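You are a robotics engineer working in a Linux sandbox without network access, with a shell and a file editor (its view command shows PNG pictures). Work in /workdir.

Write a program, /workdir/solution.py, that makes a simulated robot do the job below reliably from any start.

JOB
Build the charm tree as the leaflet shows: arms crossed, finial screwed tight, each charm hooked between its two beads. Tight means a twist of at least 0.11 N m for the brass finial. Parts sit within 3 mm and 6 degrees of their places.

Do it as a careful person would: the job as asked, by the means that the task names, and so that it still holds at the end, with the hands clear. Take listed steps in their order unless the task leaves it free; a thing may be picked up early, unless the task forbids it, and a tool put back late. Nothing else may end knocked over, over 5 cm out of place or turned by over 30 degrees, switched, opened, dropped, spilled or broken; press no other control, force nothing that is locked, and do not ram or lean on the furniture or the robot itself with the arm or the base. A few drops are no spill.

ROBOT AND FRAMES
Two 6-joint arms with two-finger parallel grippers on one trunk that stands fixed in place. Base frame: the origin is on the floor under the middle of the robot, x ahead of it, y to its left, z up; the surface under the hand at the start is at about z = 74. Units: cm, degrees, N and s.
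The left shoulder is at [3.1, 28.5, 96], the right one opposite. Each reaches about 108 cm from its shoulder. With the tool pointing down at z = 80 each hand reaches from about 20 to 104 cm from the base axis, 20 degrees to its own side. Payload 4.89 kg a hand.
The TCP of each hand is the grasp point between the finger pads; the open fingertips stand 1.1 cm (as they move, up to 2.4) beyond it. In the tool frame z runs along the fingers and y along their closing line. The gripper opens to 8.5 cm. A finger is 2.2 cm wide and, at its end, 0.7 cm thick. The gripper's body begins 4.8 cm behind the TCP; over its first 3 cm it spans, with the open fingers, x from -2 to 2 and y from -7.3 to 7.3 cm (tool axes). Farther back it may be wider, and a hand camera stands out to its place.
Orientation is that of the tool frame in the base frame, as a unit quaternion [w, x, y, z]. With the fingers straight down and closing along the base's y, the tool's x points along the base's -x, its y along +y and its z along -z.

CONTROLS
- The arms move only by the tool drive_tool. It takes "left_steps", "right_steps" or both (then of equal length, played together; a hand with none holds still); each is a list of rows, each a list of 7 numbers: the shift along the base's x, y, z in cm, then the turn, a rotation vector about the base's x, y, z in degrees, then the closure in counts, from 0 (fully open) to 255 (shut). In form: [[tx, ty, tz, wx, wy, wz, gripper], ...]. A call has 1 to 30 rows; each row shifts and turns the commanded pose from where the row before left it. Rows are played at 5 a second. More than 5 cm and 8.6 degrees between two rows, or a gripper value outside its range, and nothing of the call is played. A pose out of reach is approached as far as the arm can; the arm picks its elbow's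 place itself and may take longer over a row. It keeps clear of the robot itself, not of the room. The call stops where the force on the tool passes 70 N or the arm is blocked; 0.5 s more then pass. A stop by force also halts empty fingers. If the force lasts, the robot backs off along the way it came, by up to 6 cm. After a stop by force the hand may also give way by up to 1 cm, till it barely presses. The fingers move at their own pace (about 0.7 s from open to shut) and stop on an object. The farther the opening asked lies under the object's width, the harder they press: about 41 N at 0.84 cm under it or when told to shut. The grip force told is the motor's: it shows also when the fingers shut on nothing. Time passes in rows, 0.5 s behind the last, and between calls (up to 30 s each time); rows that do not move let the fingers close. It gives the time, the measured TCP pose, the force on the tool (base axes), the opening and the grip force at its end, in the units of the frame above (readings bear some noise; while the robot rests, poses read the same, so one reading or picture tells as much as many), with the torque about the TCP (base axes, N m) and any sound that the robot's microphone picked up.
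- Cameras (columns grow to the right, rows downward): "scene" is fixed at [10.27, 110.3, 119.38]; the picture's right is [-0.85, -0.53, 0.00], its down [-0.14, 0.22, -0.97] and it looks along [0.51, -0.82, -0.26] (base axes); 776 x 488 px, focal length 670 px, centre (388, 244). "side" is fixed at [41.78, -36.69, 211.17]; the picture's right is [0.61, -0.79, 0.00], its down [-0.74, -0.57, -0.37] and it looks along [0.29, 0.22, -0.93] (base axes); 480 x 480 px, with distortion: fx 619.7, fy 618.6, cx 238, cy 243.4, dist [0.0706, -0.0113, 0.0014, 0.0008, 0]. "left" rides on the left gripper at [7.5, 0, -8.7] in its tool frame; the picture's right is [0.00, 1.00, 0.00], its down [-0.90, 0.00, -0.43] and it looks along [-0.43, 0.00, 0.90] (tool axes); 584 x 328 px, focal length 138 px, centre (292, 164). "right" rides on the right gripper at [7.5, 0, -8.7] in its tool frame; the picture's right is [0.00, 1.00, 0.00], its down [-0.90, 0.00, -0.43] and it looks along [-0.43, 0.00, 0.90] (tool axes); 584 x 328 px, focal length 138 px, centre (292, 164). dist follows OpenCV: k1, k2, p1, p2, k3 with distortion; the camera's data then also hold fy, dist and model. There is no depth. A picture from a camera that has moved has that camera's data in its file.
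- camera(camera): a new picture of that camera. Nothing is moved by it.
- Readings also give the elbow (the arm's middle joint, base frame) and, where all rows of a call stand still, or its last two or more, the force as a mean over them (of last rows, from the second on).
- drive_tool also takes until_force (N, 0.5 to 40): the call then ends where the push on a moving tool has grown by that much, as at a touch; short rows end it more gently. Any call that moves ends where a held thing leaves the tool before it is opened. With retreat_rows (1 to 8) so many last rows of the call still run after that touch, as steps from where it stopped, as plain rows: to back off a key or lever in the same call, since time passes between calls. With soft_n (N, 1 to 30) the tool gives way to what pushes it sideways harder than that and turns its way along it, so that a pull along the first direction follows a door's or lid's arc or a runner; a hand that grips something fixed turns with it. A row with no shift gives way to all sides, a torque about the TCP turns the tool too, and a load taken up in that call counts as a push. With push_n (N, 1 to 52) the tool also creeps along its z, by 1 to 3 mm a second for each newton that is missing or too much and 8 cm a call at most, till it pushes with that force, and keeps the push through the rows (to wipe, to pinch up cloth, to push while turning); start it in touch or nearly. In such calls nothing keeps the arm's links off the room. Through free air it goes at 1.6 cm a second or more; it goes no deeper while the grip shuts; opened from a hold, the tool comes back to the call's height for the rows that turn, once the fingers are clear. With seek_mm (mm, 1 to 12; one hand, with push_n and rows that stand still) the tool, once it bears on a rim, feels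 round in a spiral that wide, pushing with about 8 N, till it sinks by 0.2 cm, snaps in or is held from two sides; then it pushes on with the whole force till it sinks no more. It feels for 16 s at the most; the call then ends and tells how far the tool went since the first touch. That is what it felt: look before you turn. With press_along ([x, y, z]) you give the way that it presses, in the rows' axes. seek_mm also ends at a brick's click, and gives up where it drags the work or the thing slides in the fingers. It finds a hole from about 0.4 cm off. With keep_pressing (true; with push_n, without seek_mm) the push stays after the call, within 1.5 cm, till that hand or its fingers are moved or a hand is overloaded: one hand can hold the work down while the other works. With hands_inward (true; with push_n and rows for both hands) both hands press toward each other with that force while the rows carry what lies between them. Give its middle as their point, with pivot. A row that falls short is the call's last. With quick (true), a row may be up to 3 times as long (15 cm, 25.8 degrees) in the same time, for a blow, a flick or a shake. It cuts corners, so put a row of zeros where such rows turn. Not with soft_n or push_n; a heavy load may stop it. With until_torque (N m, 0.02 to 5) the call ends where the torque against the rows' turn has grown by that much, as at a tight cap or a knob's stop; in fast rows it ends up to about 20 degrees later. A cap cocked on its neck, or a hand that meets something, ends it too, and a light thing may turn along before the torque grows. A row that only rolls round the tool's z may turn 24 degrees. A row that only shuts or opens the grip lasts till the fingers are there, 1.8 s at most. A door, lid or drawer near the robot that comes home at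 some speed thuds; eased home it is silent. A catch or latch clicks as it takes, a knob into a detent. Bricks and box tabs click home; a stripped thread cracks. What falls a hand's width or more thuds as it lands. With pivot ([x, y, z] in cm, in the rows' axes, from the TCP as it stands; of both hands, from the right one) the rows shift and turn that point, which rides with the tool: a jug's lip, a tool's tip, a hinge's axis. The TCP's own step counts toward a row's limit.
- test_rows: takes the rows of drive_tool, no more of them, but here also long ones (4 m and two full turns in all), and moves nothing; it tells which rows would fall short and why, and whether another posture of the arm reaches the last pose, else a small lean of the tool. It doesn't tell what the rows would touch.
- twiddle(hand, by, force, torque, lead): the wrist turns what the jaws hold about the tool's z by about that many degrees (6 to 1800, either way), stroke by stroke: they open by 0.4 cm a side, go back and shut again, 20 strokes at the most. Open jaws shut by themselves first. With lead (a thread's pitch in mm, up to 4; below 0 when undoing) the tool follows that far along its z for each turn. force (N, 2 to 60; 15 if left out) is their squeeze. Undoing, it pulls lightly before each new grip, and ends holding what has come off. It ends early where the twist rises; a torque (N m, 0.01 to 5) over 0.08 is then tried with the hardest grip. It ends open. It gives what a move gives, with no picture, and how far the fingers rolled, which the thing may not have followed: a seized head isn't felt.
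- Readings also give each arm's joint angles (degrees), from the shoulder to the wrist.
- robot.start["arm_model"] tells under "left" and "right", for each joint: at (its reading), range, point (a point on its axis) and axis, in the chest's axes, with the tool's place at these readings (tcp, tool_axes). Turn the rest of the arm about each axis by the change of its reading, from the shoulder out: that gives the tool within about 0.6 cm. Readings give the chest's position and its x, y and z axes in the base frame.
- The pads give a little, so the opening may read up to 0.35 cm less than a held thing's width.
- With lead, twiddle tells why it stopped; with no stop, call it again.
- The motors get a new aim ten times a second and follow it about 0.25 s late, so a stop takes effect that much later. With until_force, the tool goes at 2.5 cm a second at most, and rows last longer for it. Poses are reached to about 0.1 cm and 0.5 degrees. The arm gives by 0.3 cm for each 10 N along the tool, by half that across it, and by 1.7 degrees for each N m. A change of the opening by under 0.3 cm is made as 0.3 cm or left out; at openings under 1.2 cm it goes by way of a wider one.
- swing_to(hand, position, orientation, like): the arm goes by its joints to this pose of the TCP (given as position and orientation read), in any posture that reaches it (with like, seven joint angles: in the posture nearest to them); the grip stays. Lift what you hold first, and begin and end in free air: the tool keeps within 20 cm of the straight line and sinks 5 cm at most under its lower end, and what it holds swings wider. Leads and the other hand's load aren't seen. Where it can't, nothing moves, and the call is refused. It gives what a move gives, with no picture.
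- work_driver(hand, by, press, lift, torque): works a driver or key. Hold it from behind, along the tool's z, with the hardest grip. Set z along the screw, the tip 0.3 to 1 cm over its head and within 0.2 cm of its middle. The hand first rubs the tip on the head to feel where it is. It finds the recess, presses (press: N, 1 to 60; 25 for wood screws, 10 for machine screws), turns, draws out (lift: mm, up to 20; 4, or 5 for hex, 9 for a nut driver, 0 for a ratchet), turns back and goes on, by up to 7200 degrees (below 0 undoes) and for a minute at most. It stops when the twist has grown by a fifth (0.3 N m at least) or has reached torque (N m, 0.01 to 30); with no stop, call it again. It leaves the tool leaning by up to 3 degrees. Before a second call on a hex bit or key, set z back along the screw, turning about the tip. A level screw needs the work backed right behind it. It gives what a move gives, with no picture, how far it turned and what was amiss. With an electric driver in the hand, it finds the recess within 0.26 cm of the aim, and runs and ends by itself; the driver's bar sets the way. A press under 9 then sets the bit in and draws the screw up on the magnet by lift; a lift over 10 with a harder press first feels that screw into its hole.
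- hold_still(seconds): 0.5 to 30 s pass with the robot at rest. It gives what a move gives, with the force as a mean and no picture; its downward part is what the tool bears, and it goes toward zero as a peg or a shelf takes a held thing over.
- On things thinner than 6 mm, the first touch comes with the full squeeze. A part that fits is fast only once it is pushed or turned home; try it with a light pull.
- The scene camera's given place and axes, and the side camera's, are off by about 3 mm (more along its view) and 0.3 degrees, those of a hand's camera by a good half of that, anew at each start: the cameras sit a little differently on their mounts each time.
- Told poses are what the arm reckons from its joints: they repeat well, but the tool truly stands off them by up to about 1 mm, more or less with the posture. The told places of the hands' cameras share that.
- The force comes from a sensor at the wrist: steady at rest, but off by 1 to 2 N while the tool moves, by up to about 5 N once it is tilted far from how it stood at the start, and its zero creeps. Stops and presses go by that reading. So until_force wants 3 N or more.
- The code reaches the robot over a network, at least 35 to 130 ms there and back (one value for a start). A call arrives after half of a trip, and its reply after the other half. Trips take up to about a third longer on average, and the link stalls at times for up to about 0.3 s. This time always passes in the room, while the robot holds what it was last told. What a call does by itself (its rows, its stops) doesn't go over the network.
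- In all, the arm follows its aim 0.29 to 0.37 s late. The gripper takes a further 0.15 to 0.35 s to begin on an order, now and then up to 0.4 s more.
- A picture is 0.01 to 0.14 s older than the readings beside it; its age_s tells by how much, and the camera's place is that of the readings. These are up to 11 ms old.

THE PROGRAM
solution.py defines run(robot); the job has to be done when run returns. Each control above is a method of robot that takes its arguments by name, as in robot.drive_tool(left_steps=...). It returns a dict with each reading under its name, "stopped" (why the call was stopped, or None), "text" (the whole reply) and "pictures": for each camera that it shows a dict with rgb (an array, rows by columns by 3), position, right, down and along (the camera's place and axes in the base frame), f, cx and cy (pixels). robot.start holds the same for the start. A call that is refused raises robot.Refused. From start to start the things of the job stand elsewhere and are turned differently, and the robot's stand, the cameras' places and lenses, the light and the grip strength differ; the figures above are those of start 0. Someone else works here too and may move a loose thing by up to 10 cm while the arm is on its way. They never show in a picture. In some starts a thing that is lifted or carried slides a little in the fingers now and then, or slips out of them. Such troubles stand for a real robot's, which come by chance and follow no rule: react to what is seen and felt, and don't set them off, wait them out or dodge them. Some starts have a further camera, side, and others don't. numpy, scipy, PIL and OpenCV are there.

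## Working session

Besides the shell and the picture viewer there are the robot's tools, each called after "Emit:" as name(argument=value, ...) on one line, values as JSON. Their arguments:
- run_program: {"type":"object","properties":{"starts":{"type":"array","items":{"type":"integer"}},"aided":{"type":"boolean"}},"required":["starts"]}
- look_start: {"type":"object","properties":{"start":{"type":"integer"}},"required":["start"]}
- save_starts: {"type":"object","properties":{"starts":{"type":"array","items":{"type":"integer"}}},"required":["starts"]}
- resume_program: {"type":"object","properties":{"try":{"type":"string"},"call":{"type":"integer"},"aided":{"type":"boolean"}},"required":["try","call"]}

Start 0 reads:
time: 0.0
left_position: [64.5, 15.76, 105.02]
left_orientation: [-0.001, -0.001, 1.0, 0.0]
left_wrist_force: [0.0, 0.0, 0.0]
left_wrist_torque: [0.0, 0.0, 0.0]
left_grip_width: 8.51
left_gripper_force: 0.0
left_joint angles: [12.1, 19.4, 0.0, 80.6, 100.0, 90.0, 12.2]
left_elbow: [19.7, 38.4, 136.12]
right_position: [60.65, -38.77, 109.05]
right_orientation: [0.0, -0.001, 1.0, -0.001]
right_wrist_force: [0.0, 0.0, 0.0]
right_wrist_torque: [0.0, 0.0, 0.0]
right_grip_width: 8.51
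right_gripper_force: 0.1
right_joint angles: [-10.8, 5.6, 0.0, 91.8, 97.4, 90.1, -10.8]
right_elbow: [10.29, -42.09, 138.3]
chest position: [-0.01, 0.01, 96.0]
chest axes: [[1.0, 0.0004, 0.0], [-0.0004, 1.0, 0.0], [0.0, 0.0, 1.0]]
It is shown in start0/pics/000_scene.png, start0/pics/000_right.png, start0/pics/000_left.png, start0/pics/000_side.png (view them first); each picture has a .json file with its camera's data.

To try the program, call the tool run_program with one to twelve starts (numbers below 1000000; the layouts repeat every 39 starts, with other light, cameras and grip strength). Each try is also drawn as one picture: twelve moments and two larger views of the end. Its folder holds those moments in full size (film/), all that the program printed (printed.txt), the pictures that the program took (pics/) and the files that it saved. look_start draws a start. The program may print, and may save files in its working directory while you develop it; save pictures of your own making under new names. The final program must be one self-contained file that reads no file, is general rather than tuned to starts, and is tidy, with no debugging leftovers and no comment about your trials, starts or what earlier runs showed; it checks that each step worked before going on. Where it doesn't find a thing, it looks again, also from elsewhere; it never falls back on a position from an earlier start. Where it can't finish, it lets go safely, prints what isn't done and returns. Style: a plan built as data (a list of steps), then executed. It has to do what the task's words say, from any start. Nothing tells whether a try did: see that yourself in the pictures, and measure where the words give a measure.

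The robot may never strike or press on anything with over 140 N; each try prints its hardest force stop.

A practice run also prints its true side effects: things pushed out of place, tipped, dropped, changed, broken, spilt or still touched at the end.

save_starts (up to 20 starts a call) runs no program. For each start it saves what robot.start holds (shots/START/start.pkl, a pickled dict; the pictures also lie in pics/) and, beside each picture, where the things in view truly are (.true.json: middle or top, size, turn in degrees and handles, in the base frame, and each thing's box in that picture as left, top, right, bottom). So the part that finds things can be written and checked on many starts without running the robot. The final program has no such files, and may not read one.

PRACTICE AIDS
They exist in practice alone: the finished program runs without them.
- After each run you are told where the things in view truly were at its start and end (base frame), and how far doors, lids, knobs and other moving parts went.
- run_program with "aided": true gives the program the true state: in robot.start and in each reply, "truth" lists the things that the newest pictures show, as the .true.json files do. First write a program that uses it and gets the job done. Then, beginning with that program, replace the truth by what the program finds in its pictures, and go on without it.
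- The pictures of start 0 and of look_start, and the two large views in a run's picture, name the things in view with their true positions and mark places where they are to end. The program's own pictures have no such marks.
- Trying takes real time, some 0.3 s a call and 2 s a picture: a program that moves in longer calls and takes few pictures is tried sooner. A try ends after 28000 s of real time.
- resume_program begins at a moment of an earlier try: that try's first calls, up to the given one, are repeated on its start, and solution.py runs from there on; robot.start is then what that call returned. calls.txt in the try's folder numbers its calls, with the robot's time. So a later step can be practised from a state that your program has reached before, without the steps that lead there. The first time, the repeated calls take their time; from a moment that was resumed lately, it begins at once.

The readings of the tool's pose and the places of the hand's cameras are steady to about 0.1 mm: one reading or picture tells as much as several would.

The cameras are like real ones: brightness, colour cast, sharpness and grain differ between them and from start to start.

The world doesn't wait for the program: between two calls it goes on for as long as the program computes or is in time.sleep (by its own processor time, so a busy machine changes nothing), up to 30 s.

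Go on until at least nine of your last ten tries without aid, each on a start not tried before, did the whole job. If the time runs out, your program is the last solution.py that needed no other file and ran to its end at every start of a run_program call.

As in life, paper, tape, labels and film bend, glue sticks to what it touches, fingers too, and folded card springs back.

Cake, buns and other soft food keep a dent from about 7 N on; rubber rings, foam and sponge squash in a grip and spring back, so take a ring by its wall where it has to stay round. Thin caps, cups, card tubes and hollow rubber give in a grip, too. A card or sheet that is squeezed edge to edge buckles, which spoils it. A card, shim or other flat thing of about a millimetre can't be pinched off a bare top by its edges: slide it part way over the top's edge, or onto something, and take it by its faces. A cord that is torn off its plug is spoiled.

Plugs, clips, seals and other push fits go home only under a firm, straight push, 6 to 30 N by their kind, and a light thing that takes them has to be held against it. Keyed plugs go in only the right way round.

```bash
cd /workdir; ls -laR . | head -50; cat start0/pics/*.json; nproc; free -g; python3 -c "import sys; print(sys.version)"; pip list 2>/dev/null
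```

```text
.:
total 16
drwxr-xr-x  4 agent agent 4096 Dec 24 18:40 .
drwxr-xr-x 22 root  root  4096 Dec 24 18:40 ..
drwxr-xr-x  2 agent agent 4096 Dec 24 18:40 pics
drwxr-xr-x  3 agent agent 4096 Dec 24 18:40 start0

./pics:
total 8
drwxr-xr-x 2 agent agent 4096 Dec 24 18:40 .
drwxr-xr-x 4 agent agent 4096 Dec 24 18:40 ..

./start0:
total 12
drwxr-xr-x 3 agent agent 4096 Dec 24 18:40 .
drwxr-xr-x 4 agent agent 4096 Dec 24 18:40 ..
drwxr-xr-x 2 agent agent 4096 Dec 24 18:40 pics

./start0/pics:
total 1388
drwxr-xr-x 2 agent agent   4096 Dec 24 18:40 .
drwxr-xr-x 3 agent agent   4096 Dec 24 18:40 ..
-rw-r--r-- 1 agent agent    189 Jan  1  1970 000_left.json
-rw-r--r-- 1 agent agent 292811 Jan  1  1970 000_left.png
-rw-r--r-- 1 agent agent    192 Jan  1  1970 000_right.json
-rw-r--r-- 1 agent agent 249821 Jan  1  1970 000_right.png
-rw-r--r-- 1 agent agent    196 Jan  1  1970 000_scene.json
-rw-r--r-- 1 agent agent 501169 Jan  1  1970 000_scene.png
-rw-r--r-- 1 agent agent    274 Jan  1  1970 000_side.json
-rw-r--r-- 1 agent agent 347871 Jan  1  1970 000_side.png
{"position": [57.01, 15.69, 113.75], "right": [0.0, 1.0, -0.0015], "down": [0.9033, 0.0007, 0.429], "along": [0.429, -0.0013, -0.9033], "f": 138.5, "cx": 292.0, "cy": 164.0, "age_s": 0.029}{"position": [53.14, -38.75, 117.72], "right": [0.0011, 1.0, -0.004], "down": [0.903, 0.0008, 0.4298], "along": [0.4298, -0.0041, -0.903], "f": 138.5, "cx": 292.0, "cy": 164.0, "age_s": 0.037}{"position": [10.27, 110.3, 119.38], "right": [-0.8479, -0.5301, 0.0], "down": [-0.137, 0.2191, -0.9661], "along": [0.5121, -0.8191, -0.2583], "f": 670.4, "cx": 388.0, "cy": 244.0, "age_s": 0.106}{"position": [41.78, -36.69, 211.17], "right": [0.6087, -0.7934, 0.0], "down": [-0.7383, -0.5664, -0.3662], "along": [0.2905, 0.2229, -0.9306], "f":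 619.7, "cx": 238.0, "cy": 243.4, "fy": 618.6, "dist": [0.0706, -0.0113, 0.0014, 0.0008, 0], "model": "radial", "age_s": 0.12}2
               total        used        free      shared  buff/cache   available
Mem:               3           0           3           0           0           3
Swap:              0           0           0
3.13.15 (main, Aug  5 2026, 12:25:43) [GCC 15.3.0]
```

View /workdir/start0/pics/000_scene.png

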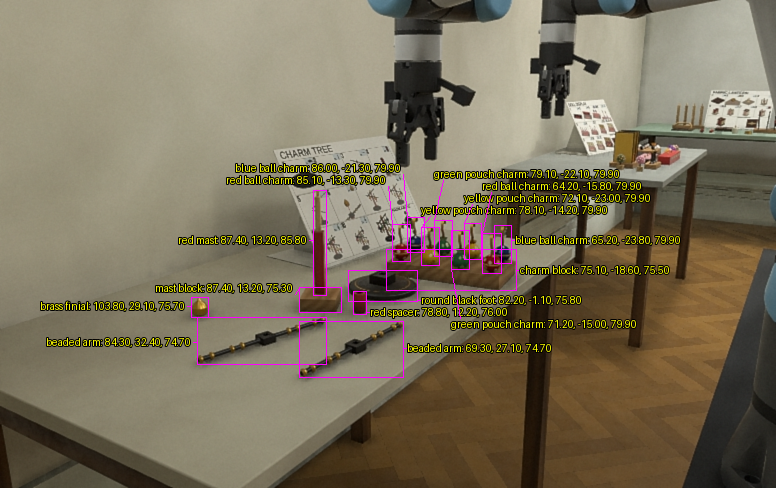

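View /workdir/start0/pics/000_right.png

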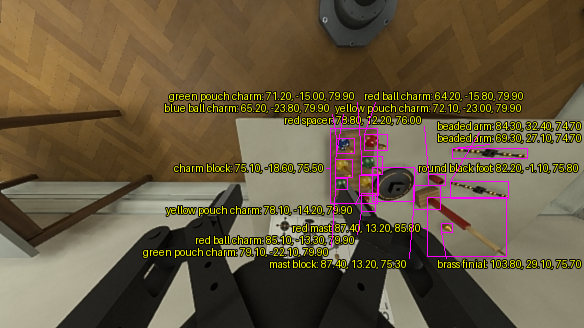

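View /workdir/start0/pics/000_left.png

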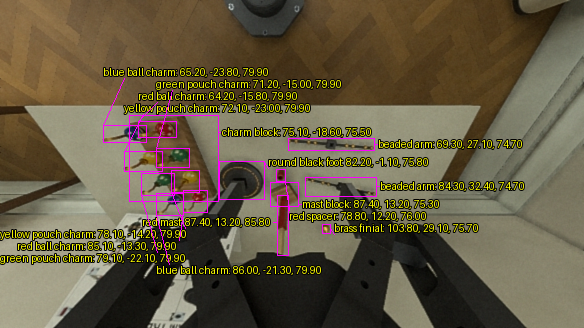

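View /workdir/start0/pics/000_side.png

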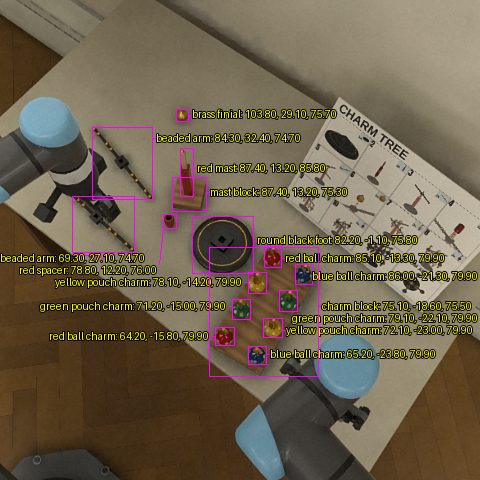

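Emit:
save_starts(starts=[0,1,2,3,4,5,6,7,8,9,10,11,12,13,14,15,16,17,18,19])

```text
shots/0: start.pkl, pics/000_scene.true.json, pics/000_right.true.json, pics/000_left.true.json, pics/000_side.true.json
shots/1: start.pkl, pics/000_scene.true.json, pics/000_right.true.json, pics/000_left.true.json, pics/000_side.true.json
shots/2: start.pkl, pics/000_scene.true.json, pics/000_right.true.json, pics/000_left.true.json, pics/000_side.true.json
shots/3: start.pkl, pics/000_scene.true.json, pics/000_right.true.json, pics/000_left.true.json, pics/000_side.true.json
shots/4: start.pkl, pics/000_scene.true.json, pics/000_right.true.json, pics/000_left.true.json, pics/000_side.true.json
shots/5: start.pkl, pics/000_scene.true.json, pics/000_right.true.json, pics/000_left.true.json, pics/000_side.true.json
shots/6: start.pkl, pics/000_scene.true.json, pics/000_right.true.json, pics/000_left.true.json, pics/000_side.true.json
shots/7: start.pkl, pics/000_scene.true.json, pics/000_right.true.json, pics/000_left.true.json, pics/000_side.true.json
shots/8: start.pkl, pics/000_scene.true.json, pics/000_right.true.json, pics/000_left.true.json, pics/000_side.true.json
shots/9: start.pkl, pics/000_scene.true.json, pics/000_right.true.json, pics/000_left.true.json, pics/000_side.true.json
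shots/10: start.pkl, pics/000_scene.true.json, pics/000_right.true.json, pics/000_left.true.json, pics/000_side.true.json
shots/11: start.pkl, pics/000_scene.true.json, pics/000_right.true.json, pics/000_left.true.json, pics/000_side.true.json
shots/12: start.pkl, pics/000_scene.true.json, pics/000_right.true.json, pics/000_left.true.json, pics/000_side.true.json
shots/13: start.pkl, pics/000_scene.true.json, pics/000_right.true.json, pics/000_left.true.json, pics/000_side.true.json
shots/14: start.pkl, pics/000_scene.true.json, pics/000_right.true.json, pics/000_left.true.json, pics/000_side.true.json
shots/15: start.pkl, pics/000_scene.true.json, pics/000_right.true.json, pics/000_left.true.json, pics/000_side.true.json
shots/16: start.pkl, pics/000_scene.true.json, pics/000_right.true.json, pics/000_left.true.json, pics/000_side.true.json
shots/17: start.pkl, pics/000_scene.true.json, pics/000_right.true.json, pics/000_left.true.json, pics/000_side.true.json
shots/18: start.pkl, pics/000_scene.true.json, pics/000_right.true.json, pics/000_left.true.json, pics/000_side.true.json
shots/19: start.pkl, pics/000_scene.true.json, pics/000_right.true.json, pics/000_left.true.json, pics/000_side.true.json
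```

```bash
cd /workdir; ls -R shots | head -40; python3 -c "
import numpy, scipy, PIL, cv2
print(numpy.__version__, scipy.__version__, PIL.__version__, cv2.__version__)
try:
    import matplotlib; print(matplotlib.__version__)
except Exception as e: print(e)
"; which gcc g++ cc
```

```text
shots:
0
1
10
11
12
13
14
15
16
17
18
19
2
3
4
5
6
7
8
9

shots/0:
pics
start.pkl

shots/0/pics:
000_left.json
000_left.png
000_left.true.json
000_right.json
000_right.png
000_right.true.json
000_scene.json
000_scene.png
000_scene.true.json
000_side.json
000_side.png
000_side.true.json

2.3.5 1.16.1 12.3.0 4.12.0
No module named 'matplotlib'which: no gcc in (/usr/local/sbin:/usr/local/bin:/usr/sbin:/usr/bin:/sbin:/bin)
which: no g++ in (/usr/local/sbin:/usr/local/bin:/usr/sbin:/usr/bin:/sbin:/bin)
which: no cc in (/usr/local/sbin:/usr/local/bin:/usr/sbin:/usr/bin:/sbin:/bin)
```

Emit:
save_starts(starts=[20,21,22,23,24,25,26,27,28,29,30,31,32,33,34,35,36,37,38])

```text
shots/20: start.pkl, pics/000_scene.true.json, pics/000_right.true.json, pics/000_left.true.json, pics/000_side.true.json
shots/21: start.pkl, pics/000_scene.true.json, pics/000_right.true.json, pics/000_left.true.json, pics/000_side.true.json
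shots/22: start.pkl, pics/000_scene.true.json, pics/000_right.true.json, pics/000_left.true.json, pics/000_side.true.json
shots/23: start.pkl, pics/000_scene.true.json, pics/000_right.true.json, pics/000_left.true.json, pics/000_side.true.json
shots/24: start.pkl, pics/000_scene.true.json, pics/000_right.true.json, pics/000_left.true.json, pics/000_side.true.json
shots/25: start.pkl, pics/000_scene.true.json, pics/000_right.true.json, pics/000_left.true.json, pics/000_side.true.json
shots/26: start.pkl, pics/000_scene.true.json, pics/000_right.true.json, pics/000_left.true.json, pics/000_side.true.json
shots/27: start.pkl, pics/000_scene.true.json, pics/000_right.true.json, pics/000_left.true.json, pics/000_side.true.json
shots/28: start.pkl, pics/000_scene.true.json, pics/000_right.true.json, pics/000_left.true.json, pics/000_side.true.json
shots/29: start.pkl, pics/000_scene.true.json, pics/000_right.true.json, pics/000_left.true.json, pics/000_side.true.json
shots/30: start.pkl, pics/000_scene.true.json, pics/000_right.true.json, pics/000_left.true.json, pics/000_side.true.json
shots/31: start.pkl, pics/000_scene.true.json, pics/000_right.true.json, pics/000_left.true.json, pics/000_side.true.json
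shots/32: start.pkl, pics/000_scene.true.json, pics/000_right.true.json, pics/000_left.true.json, pics/000_side.true.json
shots/33: start.pkl, pics/000_scene.true.json, pics/000_right.true.json, pics/000_left.true.json, pics/000_side.true.json
shots/34: start.pkl, pics/000_scene.true.json, pics/000_right.true.json, pics/000_left.true.json, pics/000_side.true.json
shots/35: start.pkl, pics/000_scene.true.json, pics/000_right.true.json, pics/000_left.true.json, pics/000_side.true.json
shots/36: start.pkl, pics/000_scene.true.json, pics/000_right.true.json, pics/000_left.true.json, pics/000_side.true.json
shots/37: start.pkl, pics/000_scene.true.json, pics/000_right.true.json, pics/000_left.true.json, pics/000_side.true.json
shots/38: start.pkl, pics/000_scene.true.json, pics/000_right.true.json, pics/000_left.true.json, pics/000_side.true.json
```

```bash
cd /workdir; cat shots/0/pics/000_scene.true.json; echo; python3 -c "
import pickle
d=pickle.load(open('shots/0/start.pkl','rb'))
for k,v in d.items():
    if k=='pictures':
        for c,p in v.items(): print(c,{kk:(vv if kk!='rgb' else vv.shape) for kk,vv in p.items()})
    else: print(k,':',v)
"
```

```text
{"time_s": 0.0, "things": [{"name": "round black foot", "centre": [82.2, -1.1, 75.8], "size": [14.4, 14.4, 3.6], "yaw": -90.0, "tilt": 0, "foot_top_z": [74.0, 77.6], "box": [348, 270, 417, 301]}, {"name": "red mast", "centre": [87.4, 13.2, 85.8], "size": [2.0, 2.0, 22.3], "yaw": -62.0, "tilt": 0, "foot_top_z": [74.7, 97.0], "box": [313, 190, 326, 295]}, {"name": "beaded arm", "centre": [69.3, 27.1, 74.7], "size": [25.2, 2.6, 1.4], "yaw": -95.0, "tilt": 0, "foot_top_z": [74.0, 75.4], "box": [299, 321, 403, 377]}, {"name": "beaded arm", "centre": [84.3, 32.4, 74.7], "size": [25.2, 2.6, 1.4], "yaw": -104.0, "tilt": 0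, "foot_top_z": [74.0, 75.4], "box": [197, 317, 326, 364]}, {"name": "red spacer", "centre": [78.8, 12.2, 76.0], "size": [2.5, 2.4, 4.0], "yaw": 34.0, "tilt": 0, "foot_top_z": [74.0, 78.0], "box": [353, 291, 366, 314]}, {"name": "yellow pouch charm", "centre": [78.1, -14.2, 79.9], "size": [4.0, 4.0, 11.0], "yaw": -83.0, "tilt": 0, "foot_top_z": [74.4, 85.4], "box": [421, 227, 439, 265]}, {"name": "yellow pouch charm", "centre": [72.1, -23.0, 79.9], "size": [4.0, 4.0, 11.0], "yaw": -83.0, "tilt": 0, "foot_top_z": [74.4, 85.4], "box": [464, 223, 481, 259]}, {"name": "red ball charm", "centre": [64.2, -15.8, 79.9], "size": [3.8, 3.8, 11.0], "yaw": -83.0, "tilt": 0, "foot_top_z": [74.4, 85.4], "box": [482, 233, 501, 273]}, {"name": "red ball charm", "centre": [85.1, -13.3, 79.9], "size": [3.8, 3.8, 11.0], "yaw": -83.0, "tilt": 0, "foot_top_z": [74.4, 85.4], "box": [392, 224, 410, 261]}, {"name": "green pouch charm", "centre": [79.1, -22.1, 79.9], "size": [4.0, 4.0, 11.0], "yaw": -83.0, "tilt": 0, "foot_top_z": [74.4, 85.4], "box": [434, 220, 452, 256]}, {"name": "green pouch charm", "centre": [71.2, -15.0, 79.9], "size": [4.0, 4.0, 11.0], "yaw": -83.0, "tilt": 0, "foot_top_z": [74.4, 85.4], "box": [451, 230, 469, 269]}, {"name": "blue ball charm", "centre": [65.2, -23.8, 79.9], "size": [3.8, 3.8, 11.0], "yaw": -83.0, "tilt": 0, "foot_top_z": [74.4, 85.4], "box": [494, 225, 511, 263]}, {"name": "blue ball charm", "centre": [86.0, -21.3, 79.9], "size": [3.8, 3.8, 11.0], "yaw": -83.0, "tilt": 0, "foot_top_z": [74.4, 85.4], "box": [407, 217, 424, 252]}, {"name": "brass finial", "centre": [103.8, 29.1, 75.7], "size": [3.0, 3.0, 3.4], "yaw": -91.0, "tilt": 0, "foot_top_z": [74.0, 77.4], "box": [191, 297, 208, 317]}, {"name": "mast block", "centre": [87.4, 13.2, 75.3], "size": [7.0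, 7.0, 2.6], "yaw": -62.0, "tilt": 0, "foot_top_z": [74.0, 76.6], "box": [299, 287, 341, 312]}, {"name": "charm block", "centre": [75.1, -18.6, 75.5], "size": [13.0, 26.0, 3.0], "yaw": -83.0, "tilt": 0, "foot_top_z": [74.0, 77.0], "box": [386, 249, 516, 290]}]}
stopped : None
text : time: 0.0
left_position: [64.5, 15.76, 105.02]
left_orientation: [-0.001, -0.001, 1.0, 0.0]
left_wrist_force: [0.0, 0.0, 0.0]
left_wrist_torque: [0.0, 0.0, 0.0]
left_grip_width: 8.51
left_gripper_force: 0.0
left_joint angles: [12.1, 19.4, 0.0, 80.6, 100.0, 90.0, 12.2]
left_elbow: [19.7, 38.4, 136.12]
right_position: [60.65, -38.77, 109.05]
right_orientation: [0.0, -0.001, 1.0, -0.001]
right_wrist_force: [0.0, 0.0, 0.0]
right_wrist_torque: [0.0, 0.0, 0.0]
right_grip_width: 8.51
right_gripper_force: 0.1
right_joint angles: [-10.8, 5.6, 0.0, 91.8, 97.4, 90.1, -10.8]
right_elbow: [10.29, -42.09, 138.3]
chest position: [-0.01, 0.01, 96.0]
chest axes: [[1.0, 0.0004, 0.0], [-0.0004, 1.0, 0.0], [0.0, 0.0, 1.0]]
time : 0.0
left_position : [64.5, 15.76, 105.02]
left_orientation : [-0.001, -0.001, 1.0, 0.0]
left_wrist_force : [0.0, 0.0, 0.0]
left_wrist_torque : [0.0, 0.0, 0.0]
left_grip_width : 8.51
left_gripper_force : 0.0
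left_joint angles : [12.1, 19.4, 0.0, 80.6, 100.0, 90.0, 12.2]
left_elbow : [19.7, 38.4, 136.12]
right_position : [60.65, -38.77, 109.05]
right_orientation : [0.0, -0.001, 1.0, -0.001]
right_wrist_force : [0.0, 0.0, 0.0]
right_wrist_torque : [0.0, 0.0, 0.0]
right_grip_width : 8.51
right_gripper_force : 0.1
right_joint angles : [-10.8, 5.6, 0.0, 91.8, 97.4, 90.1, -10.8]
right_elbow : [10.29, -42.09, 138.3]
chest position : [-0.01, 0.01, 96.0]
chest axes : [[1.0, 0.0004, 0.0], [-0.0004, 1.0, 0.0], [0.0, 0.0, 1.0]]
scene {'position': array([ 10.27, 110.3 , 119.38]), 'right': array([-0.8479, -0.5301,  0.    ]), 'down': array([-0.137 ,  0.2191, -0.9661]), 'along': array([ 0.5121, -0.8191, -0.2583]), 'f': 670.4, 'cx': 388.0, 'cy': 244.0, 'age_s': 0.106, 'rgb': (488, 776, 3)}
right {'position': array([ 53.14, -38.75, 117.72]), 'right': array([ 0.0011,  1.    , -0.004 ]), 'down': array([9.030e-01, 8.000e-04, 4.298e-01]), 'along': array([ 0.4298, -0.0041, -0.903 ]), 'f': 138.5, 'cx': 292.0, 'cy': 164.0, 'age_s': 0.037, 'rgb': (328, 584, 3)}
left {'position': array([ 57.01,  15.69, 113.75]), 'right': array([ 0.    ,  1.    , -0.0015]), 'down': array([9.033e-01, 7.000e-04, 4.290e-01]), 'along': array([ 0.429 , -0.0013, -0.9033]), 'f': 138.5, 'cx': 292.0, 'cy': 164.0, 'age_s': 0.029, 'rgb': (328, 584, 3)}
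side {'position': array([ 41.78, -36.69, 211.17]), 'right': array([ 0.6087, -0.7934,  0.    ]), 'down': array([-0.7383, -0.5664, -0.3662]), 'along': array([ 0.2905,  0.2229, -0.9306]), 'f': 619.7, 'cx': 238.0, 'cy': 243.4, 'fy': 618.6, 'dist': array([ 0.0706, -0.0113,  0.0014,  0.0008,  0.    ]), 'model': 'radial', 'age_s': 0.12, 'rgb': (480, 480, 3)}
arm_model : {'left': {'at': [12.12, 19.44, 0.0, 80.64, 100.02, 90.0, 12.21], 'range': [[-170.0, 170.0], [-95.0, 112.0], [0.0, 0.0], [2.0, 164.0], [-66.0, 273.0], [-170.0, 170.0], [-175.0, 175.0]], 'point': [[6.0, 42.0, 0.0], [3.1, 28.51, 0.0], [3.1, 28.51, 0.0], [19.68, 38.35, 40.08], [57.42, 30.24, 33.22], [54.75, 17.83, 33.22], [64.52, 15.73, 23.21]], 'axis': [[0.0, 0.0, -1.0], [0.2099, 0.9777, 0.0], [0.0, 0.0, 0.0], [0.2099, 0.9777, 0.0], [-0.2099, -0.9777, 0.0], [0.9777, -0.2099, -0.0009], [0.0009, -0.0002, 1.0]], 'slides': [False, False, False, False, False, False, False], 'tcp': [64.51, 15.73, 9.01], 'tool_axes': [[-1.0, -0.0015, 0.0009], [-0.0015, 1.0, 0.0002], [-0.0009, 0.0002, -1.0]]}, 'right': {'at': [-10.76, 5.64, 0.0, 91.77, 97.44, 90.13, -10.79], 'range': [[-170.0, 170.0], [-95.0, 112.0], [0.0, 0.0], [2.0, 164.0], [-66.0, 273.0], [-170.0, 170.0], [-175.0, 175.0]], 'point': [[6.0, -42.0, 0.0], [8.58, -28.44, 0.0], [8.58, -28.44, 0.0], [10.24, -42.09, 42.29], [48.43, -49.35, 37.24], [50.8, -36.87, 37.24], [60.62, -38.76, 27.24]], 'axis': [[0.0, 0.0, 1.0], [0.1867, 0.9824, 0.0], [0.0, 0.0, 0.0], [0.1867, 0.9824, 0.0], [-0.1867, -0.9824, 0.0], [-0.9824, 0.1867, -0.0005], [0.0001, -0.0023, -1.0]], 'slides': [False, False, False, False, False, False, False], 'tcp': [60.62, -38.8, 13.04], 'tool_axes': [[-1.0, -0.0006, -0.0001], [-0.0006, 1.0, -0.0023], [0.0001, -0.0023, -1.0]]}}
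```

```bash
cd /workdir; mkdir -p v; cat > tools.py <<'E'
import pickle, json, numpy as np, cv2
from PIL import Image
def load(s):
    return pickle.load(open(f'/workdir/shots/{s}/start.pkl','rb'))
def truth(s):
    out=[]
    import glob
    for f in sorted(glob.glob(f'/workdir/shots/{s}/pics/*.true.json')):
        for t in json.load(open(f))['things']:
            if not any(t['name']==o['name'] and t.get('centre')==o.get('centre') for o in out): out.append(t)
    return out
def crop(img,box,k,name,interp=Image.LANCZOS):
    im=Image.fromarray(img).crop(box)
    im=im.resize((int(im.width*k),int(im.height*k)),interp)
    im.save('/workdir/v/'+name)
E
python3 -c "
from tools import *
d=load(0)
crop(d['pictures']['scene']['rgb'],(180,120,530,390),4,'a.png')
crop(d['pictures']['side']['rgb'],(280,80,480,330),5,'b.png')
for s in range(39):
    d=load(s)
    print(s,list(d['pictures']),d['left_position'],d['right_position'],d['chest position'], d['pictures']['scene']['position'],d['pictures']['scene']['f'],d['pictures']['scene']['rgb'].shape, d['pictures']['left']['f'],d['pictures']['left']['rgb'].shape,'dist' in d['pictures']['left'],'dist' in d['pictures']['scene'])
"
```

```text
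0 ['scene', 'right', 'left', 'side'] [64.5, 15.76, 105.02] [60.65, -38.77, 109.05] [-0.01, 0.01, 96.0] [ 10.27 110.3  119.38] 670.4 (488, 776, 3) 138.5 (328, 584, 3) False False
1 ['scene', 'right', 'left', 'side'] [54.87, 11.48, 102.1] [48.97, -27.26, 107.15] [0.02, -0.0, 96.0] [ 14.14 -75.1  107.51] 670.4 (488, 776, 3) 138.5 (328, 584, 3) False False
2 ['scene', 'right', 'left', 'side'] [60.96, 19.86, 98.81] [65.76, -46.7, 102.1] [-0.0, 0.01, 96.01] [  6.79 -63.98 113.32] 670.4 (488, 776, 3) 138.5 (328, 584, 3) False False
3 ['scene', 'right', 'left', 'side'] [52.84, 18.72, 101.84] [54.52, -36.1, 102.82] [0.01, 0.0, 96.01] [ 48.69 -82.69 105.62] 670.4 (488, 776, 3) 138.5 (328, 584, 3) False False
4 ['scene', 'right', 'left', 'side'] [68.9, 29.12, 104.73] [68.3, -30.28, 107.0] [-0.01, -0.0, 96.0] [ 36.93 -67.85 127.41] 638.2 (488, 776, 3) 138.5 (328, 584, 3) False False
5 ['scene', 'right', 'left', 'side'] [67.03, 25.46, 106.31] [69.2, -36.31, 104.66] [0.01, 0.01, 96.01] [ 64.07  86.77 124.43] 539.9 (488, 776, 3) 138.5 (328, 584, 3) False False
6 ['scene', 'right', 'left', 'side'] [69.51, 26.97, 104.01] [66.07, -30.14, 103.37] [-0.0, -0.0, 96.0] [ 49.83  99.77 119.89] 575.3 (488, 776, 3) 138.5 (328, 584, 3) False False
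7 ['scene', 'right', 'left', 'side'] [66.01, 27.74, 104.73] [68.15, -27.43, 105.02] [0.02, -0.01, 96.01] [ 42.71 -66.14 110.87] 670.4 (488, 776, 3) 138.5 (328, 584, 3) False False
8 ['scene', 'right', 'left', 'side'] [66.72, 27.92, 98.9] [67.82, -31.81, 102.54] [-0.0, -0.0, 96.01] [ 23.47 -68.68 107.22] 670.4 (488, 776, 3) 138.5 (328, 584, 3) False False
9 ['scene', 'right', 'left', 'side'] [66.38, 24.32, 104.43] [53.95, -15.22, 108.09] [-0.0, -0.02, 96.0] [ 52.88 -70.04 105.83] 670.4 (488, 776, 3) 138.5 (328, 584, 3) False False
10 ['scene', 'right', 'left', 'side'] [53.63, 16.26, 98.62] [70.34, -38.97, 104.48] [0.0, -0.01, 96.01] [ 51.07 -81.39 113.98] 670.4 (488, 776, 3) 138.5 (328, 584, 3) False False
11 ['scene', 'right', 'left', 'side'] [54.69, 12.39, 101.67] [55.96, -33.35, 106.5] [-0.01, -0.01, 95.99] [ 72.15  84.1  127.35] 534.7 (488, 776, 3) 138.5 (328, 584, 3) False False
12 ['scene', 'right', 'left', 'side'] [53.96, 15.12, 106.71] [52.45, -19.65, 106.65] [-0.01, -0.02, 96.02] [ 20.36 -94.85 132.79] 670.4 (488, 776, 3) 138.5 (328, 584, 3) False False
13 ['scene', 'right', 'left', 'side'] [53.78, 15.82, 103.63] [52.08, -34.22, 101.45] [-0.01, 0.02, 95.99] [ 29.88 109.55 124.91] 670.4 (488, 776, 3) 138.5 (328, 584, 3) False False
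14 ['scene', 'right', 'left', 'side'] [64.93, 28.34, 102.26] [53.03, -17.98, 104.75] [0.01, -0.01, 96.03] [ 63.05  98.86 124.76] 552.6 (488, 776, 3) 138.5 (328, 584, 3) False False
15 ['scene', 'right', 'left', 'side'] [66.68, 21.16, 103.0] [50.99, -23.17, 104.42] [-0.0, -0.02, 95.99] [  2.01 -97.04 113.31] 670.4 (488, 776, 3) 138.5 (328, 584, 3) False False
16 ['scene', 'right', 'left', 'side'] [66.49, 18.5, 103.31] [63.15, -30.24, 99.87] [0.02, -0.01, 96.01] [ 35.73 108.9  141.17] 670.4 (488, 776, 3) 138.5 (328, 584, 3) False False
17 ['scene', 'right', 'left', 'side'] [54.73, 12.12, 107.11] [56.24, -32.87, 107.08] [-0.01, 0.01, 95.99] [ 62.99  82.08 128.62] 538.2 (488, 776, 3) 138.5 (328, 584, 3) False False
18 ['scene', 'right', 'left', 'side'] [51.64, 21.8, 100.79] [61.52, -23.72, 105.0] [-0.02, -0.01, 95.99] [  2.02 -52.81 112.52] 647.8 (488, 776, 3) 138.5 (328, 584, 3) False False
19 ['scene', 'right', 'left', 'side'] [70.92, 37.03, 98.96] [64.03, -29.05, 100.62] [-0.01, -0.02, 96.0] [ 84.62  94.33 122.44] 577.8 (488, 776, 3) 138.5 (328, 584, 3) False False
20 ['scene', 'right', 'left', 'side'] [54.29, 13.99, 108.66] [54.21, -28.48, 108.94] [0.01, -0.01, 95.99] [ 18.59 -68.45 107.98] 650.0 (488, 776, 3) 138.5 (328, 584, 3) False False
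21 ['scene', 'right', 'left', 'side'] [67.02, 23.63, 102.13] [60.72, -22.26, 105.27] [0.01, 0.0, 96.0] [ 29.21 -57.46 117.09] 670.4 (488, 776, 3) 138.5 (328, 584, 3) False False
22 ['scene', 'right', 'left', 'side'] [62.91, 16.66, 106.8] [59.6, -40.71, 101.32] [0.01, -0.0, 95.98] [ 53.37  82.9  127.79] 531.0 (488, 776, 3) 138.5 (328, 584, 3) False False
23 ['scene', 'right', 'left', 'side'] [59.24, 30.24, 107.41] [58.01, -25.14, 108.15] [0.01, -0.01, 96.01] [ 64.52 103.09 128.95] 537.9 (488, 776, 3) 138.5 (328, 584, 3) False False
24 ['scene', 'right', 'left', 'side'] [54.07, 14.77, 100.33] [54.14, -30.97, 108.83] [0.01, -0.01, 96.0] [ 50.89  93.19 118.65] 606.5 (488, 776, 3) 138.5 (328, 584, 3) False False
25 ['scene', 'right', 'left', 'side'] [64.47, 17.62, 101.28] [61.99, -28.81, 105.69] [-0.01, -0.02, 96.0] [ 51.2   87.59 128.02] 514.9 (488, 776, 3) 138.5 (328, 584, 3) False False
26 ['scene', 'right', 'left', 'side'] [53.84, 15.67, 105.74] [62.25, -35.06, 104.22] [-0.02, 0.0, 96.0] [ 10.59 -73.82 113.56] 670.4 (488, 776, 3) 138.5 (328, 584, 3) False False
27 ['scene', 'right', 'left', 'side'] [68.36, 31.7, 106.48] [54.09, -30.79, 102.44] [-0.0, 0.01, 96.0] [  18.   -101.2   114.72] 670.4 (488, 776, 3) 138.5 (328, 584, 3) False False
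28 ['scene', 'right', 'left', 'side'] [58.88, 18.62, 107.43] [56.7, -35.16, 100.69] [-0.02, -0.02, 96.02] [ 54.06  94.88 109.42] 620.5 (488, 776, 3) 138.5 (328, 584, 3) False False
29 ['scene', 'right', 'left', 'side'] [55.32, 27.96, 105.92] [51.1, -23.14, 108.03] [0.01, -0.0, 96.01] [ 44.22 -71.31 107.65] 670.4 (488, 776, 3) 138.5 (328, 584, 3) False False
30 ['scene', 'right', 'left', 'side'] [69.15, 26.5, 104.39] [56.85, -36.54, 104.88] [0.01, 0.01, 96.0] [  6.88 -48.32 119.  ] 659.1 (488, 776, 3) 138.5 (328, 584, 3) False False
31 ['scene', 'right', 'left', 'side'] [54.41, 13.47, 107.33] [62.3, -47.37, 107.82] [-0.01, 0.01, 95.98] [  4.92 -56.5  107.96] 653.4 (488, 776, 3) 138.5 (328, 584, 3) False False
32 ['scene', 'right', 'left', 'side'] [57.97, 28.56, 101.25] [69.31, -41.04, 106.38] [0.0, 0.0, 96.0] [-10.36 -92.78 127.91] 670.4 (488, 776, 3) 138.5 (328, 584, 3) False False
33 ['scene', 'right', 'left', 'side'] [60.22, 22.72, 101.99] [64.65, -27.96, 101.63] [-0.0, 0.0, 95.99] [ 54.67 -76.94 113.2 ] 670.4 (488, 776, 3) 138.5 (328, 584, 3) False False
34 ['scene', 'right', 'left', 'side'] [53.57, 16.49, 103.04] [59.73, -21.84, 98.28] [-0.01, -0.0, 96.0] [ 66.37 129.08 140.29] 670.4 (488, 776, 3) 138.5 (328, 584, 3) False False
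35 ['scene', 'right', 'left', 'side'] [51.98, 20.83, 102.25] [52.07, -20.68, 100.28] [0.02, -0.01, 95.98] [ 57.19  90.95 109.97] 612.1 (488, 776, 3) 138.5 (328, 584, 3) False False
36 ['scene', 'right', 'left', 'side'] [65.48, 13.88, 99.46] [61.51, -32.21, 100.28] [-0.01, 0.01, 96.0] [ 12.66 -62.79 122.24] 646.6 (488, 776, 3) 138.5 (328, 584, 3) False False
37 ['scene', 'right', 'left', 'side'] [52.39, 19.94, 101.91] [63.02, -32.84, 102.5] [-0.02, 0.01, 96.0] [ 55.17  92.42 106.27] 633.5 (488, 776, 3) 138.5 (328, 584, 3) False False
38 ['scene', 'right', 'left', 'side'] [54.32, 13.87, 99.34] [55.35, -30.52, 102.81] [-0.01, -0.0, 96.01] [ 41.89 -79.55 111.91] 670.4 (488, 776, 3) 138.5 (328, 584, 3) False False
```

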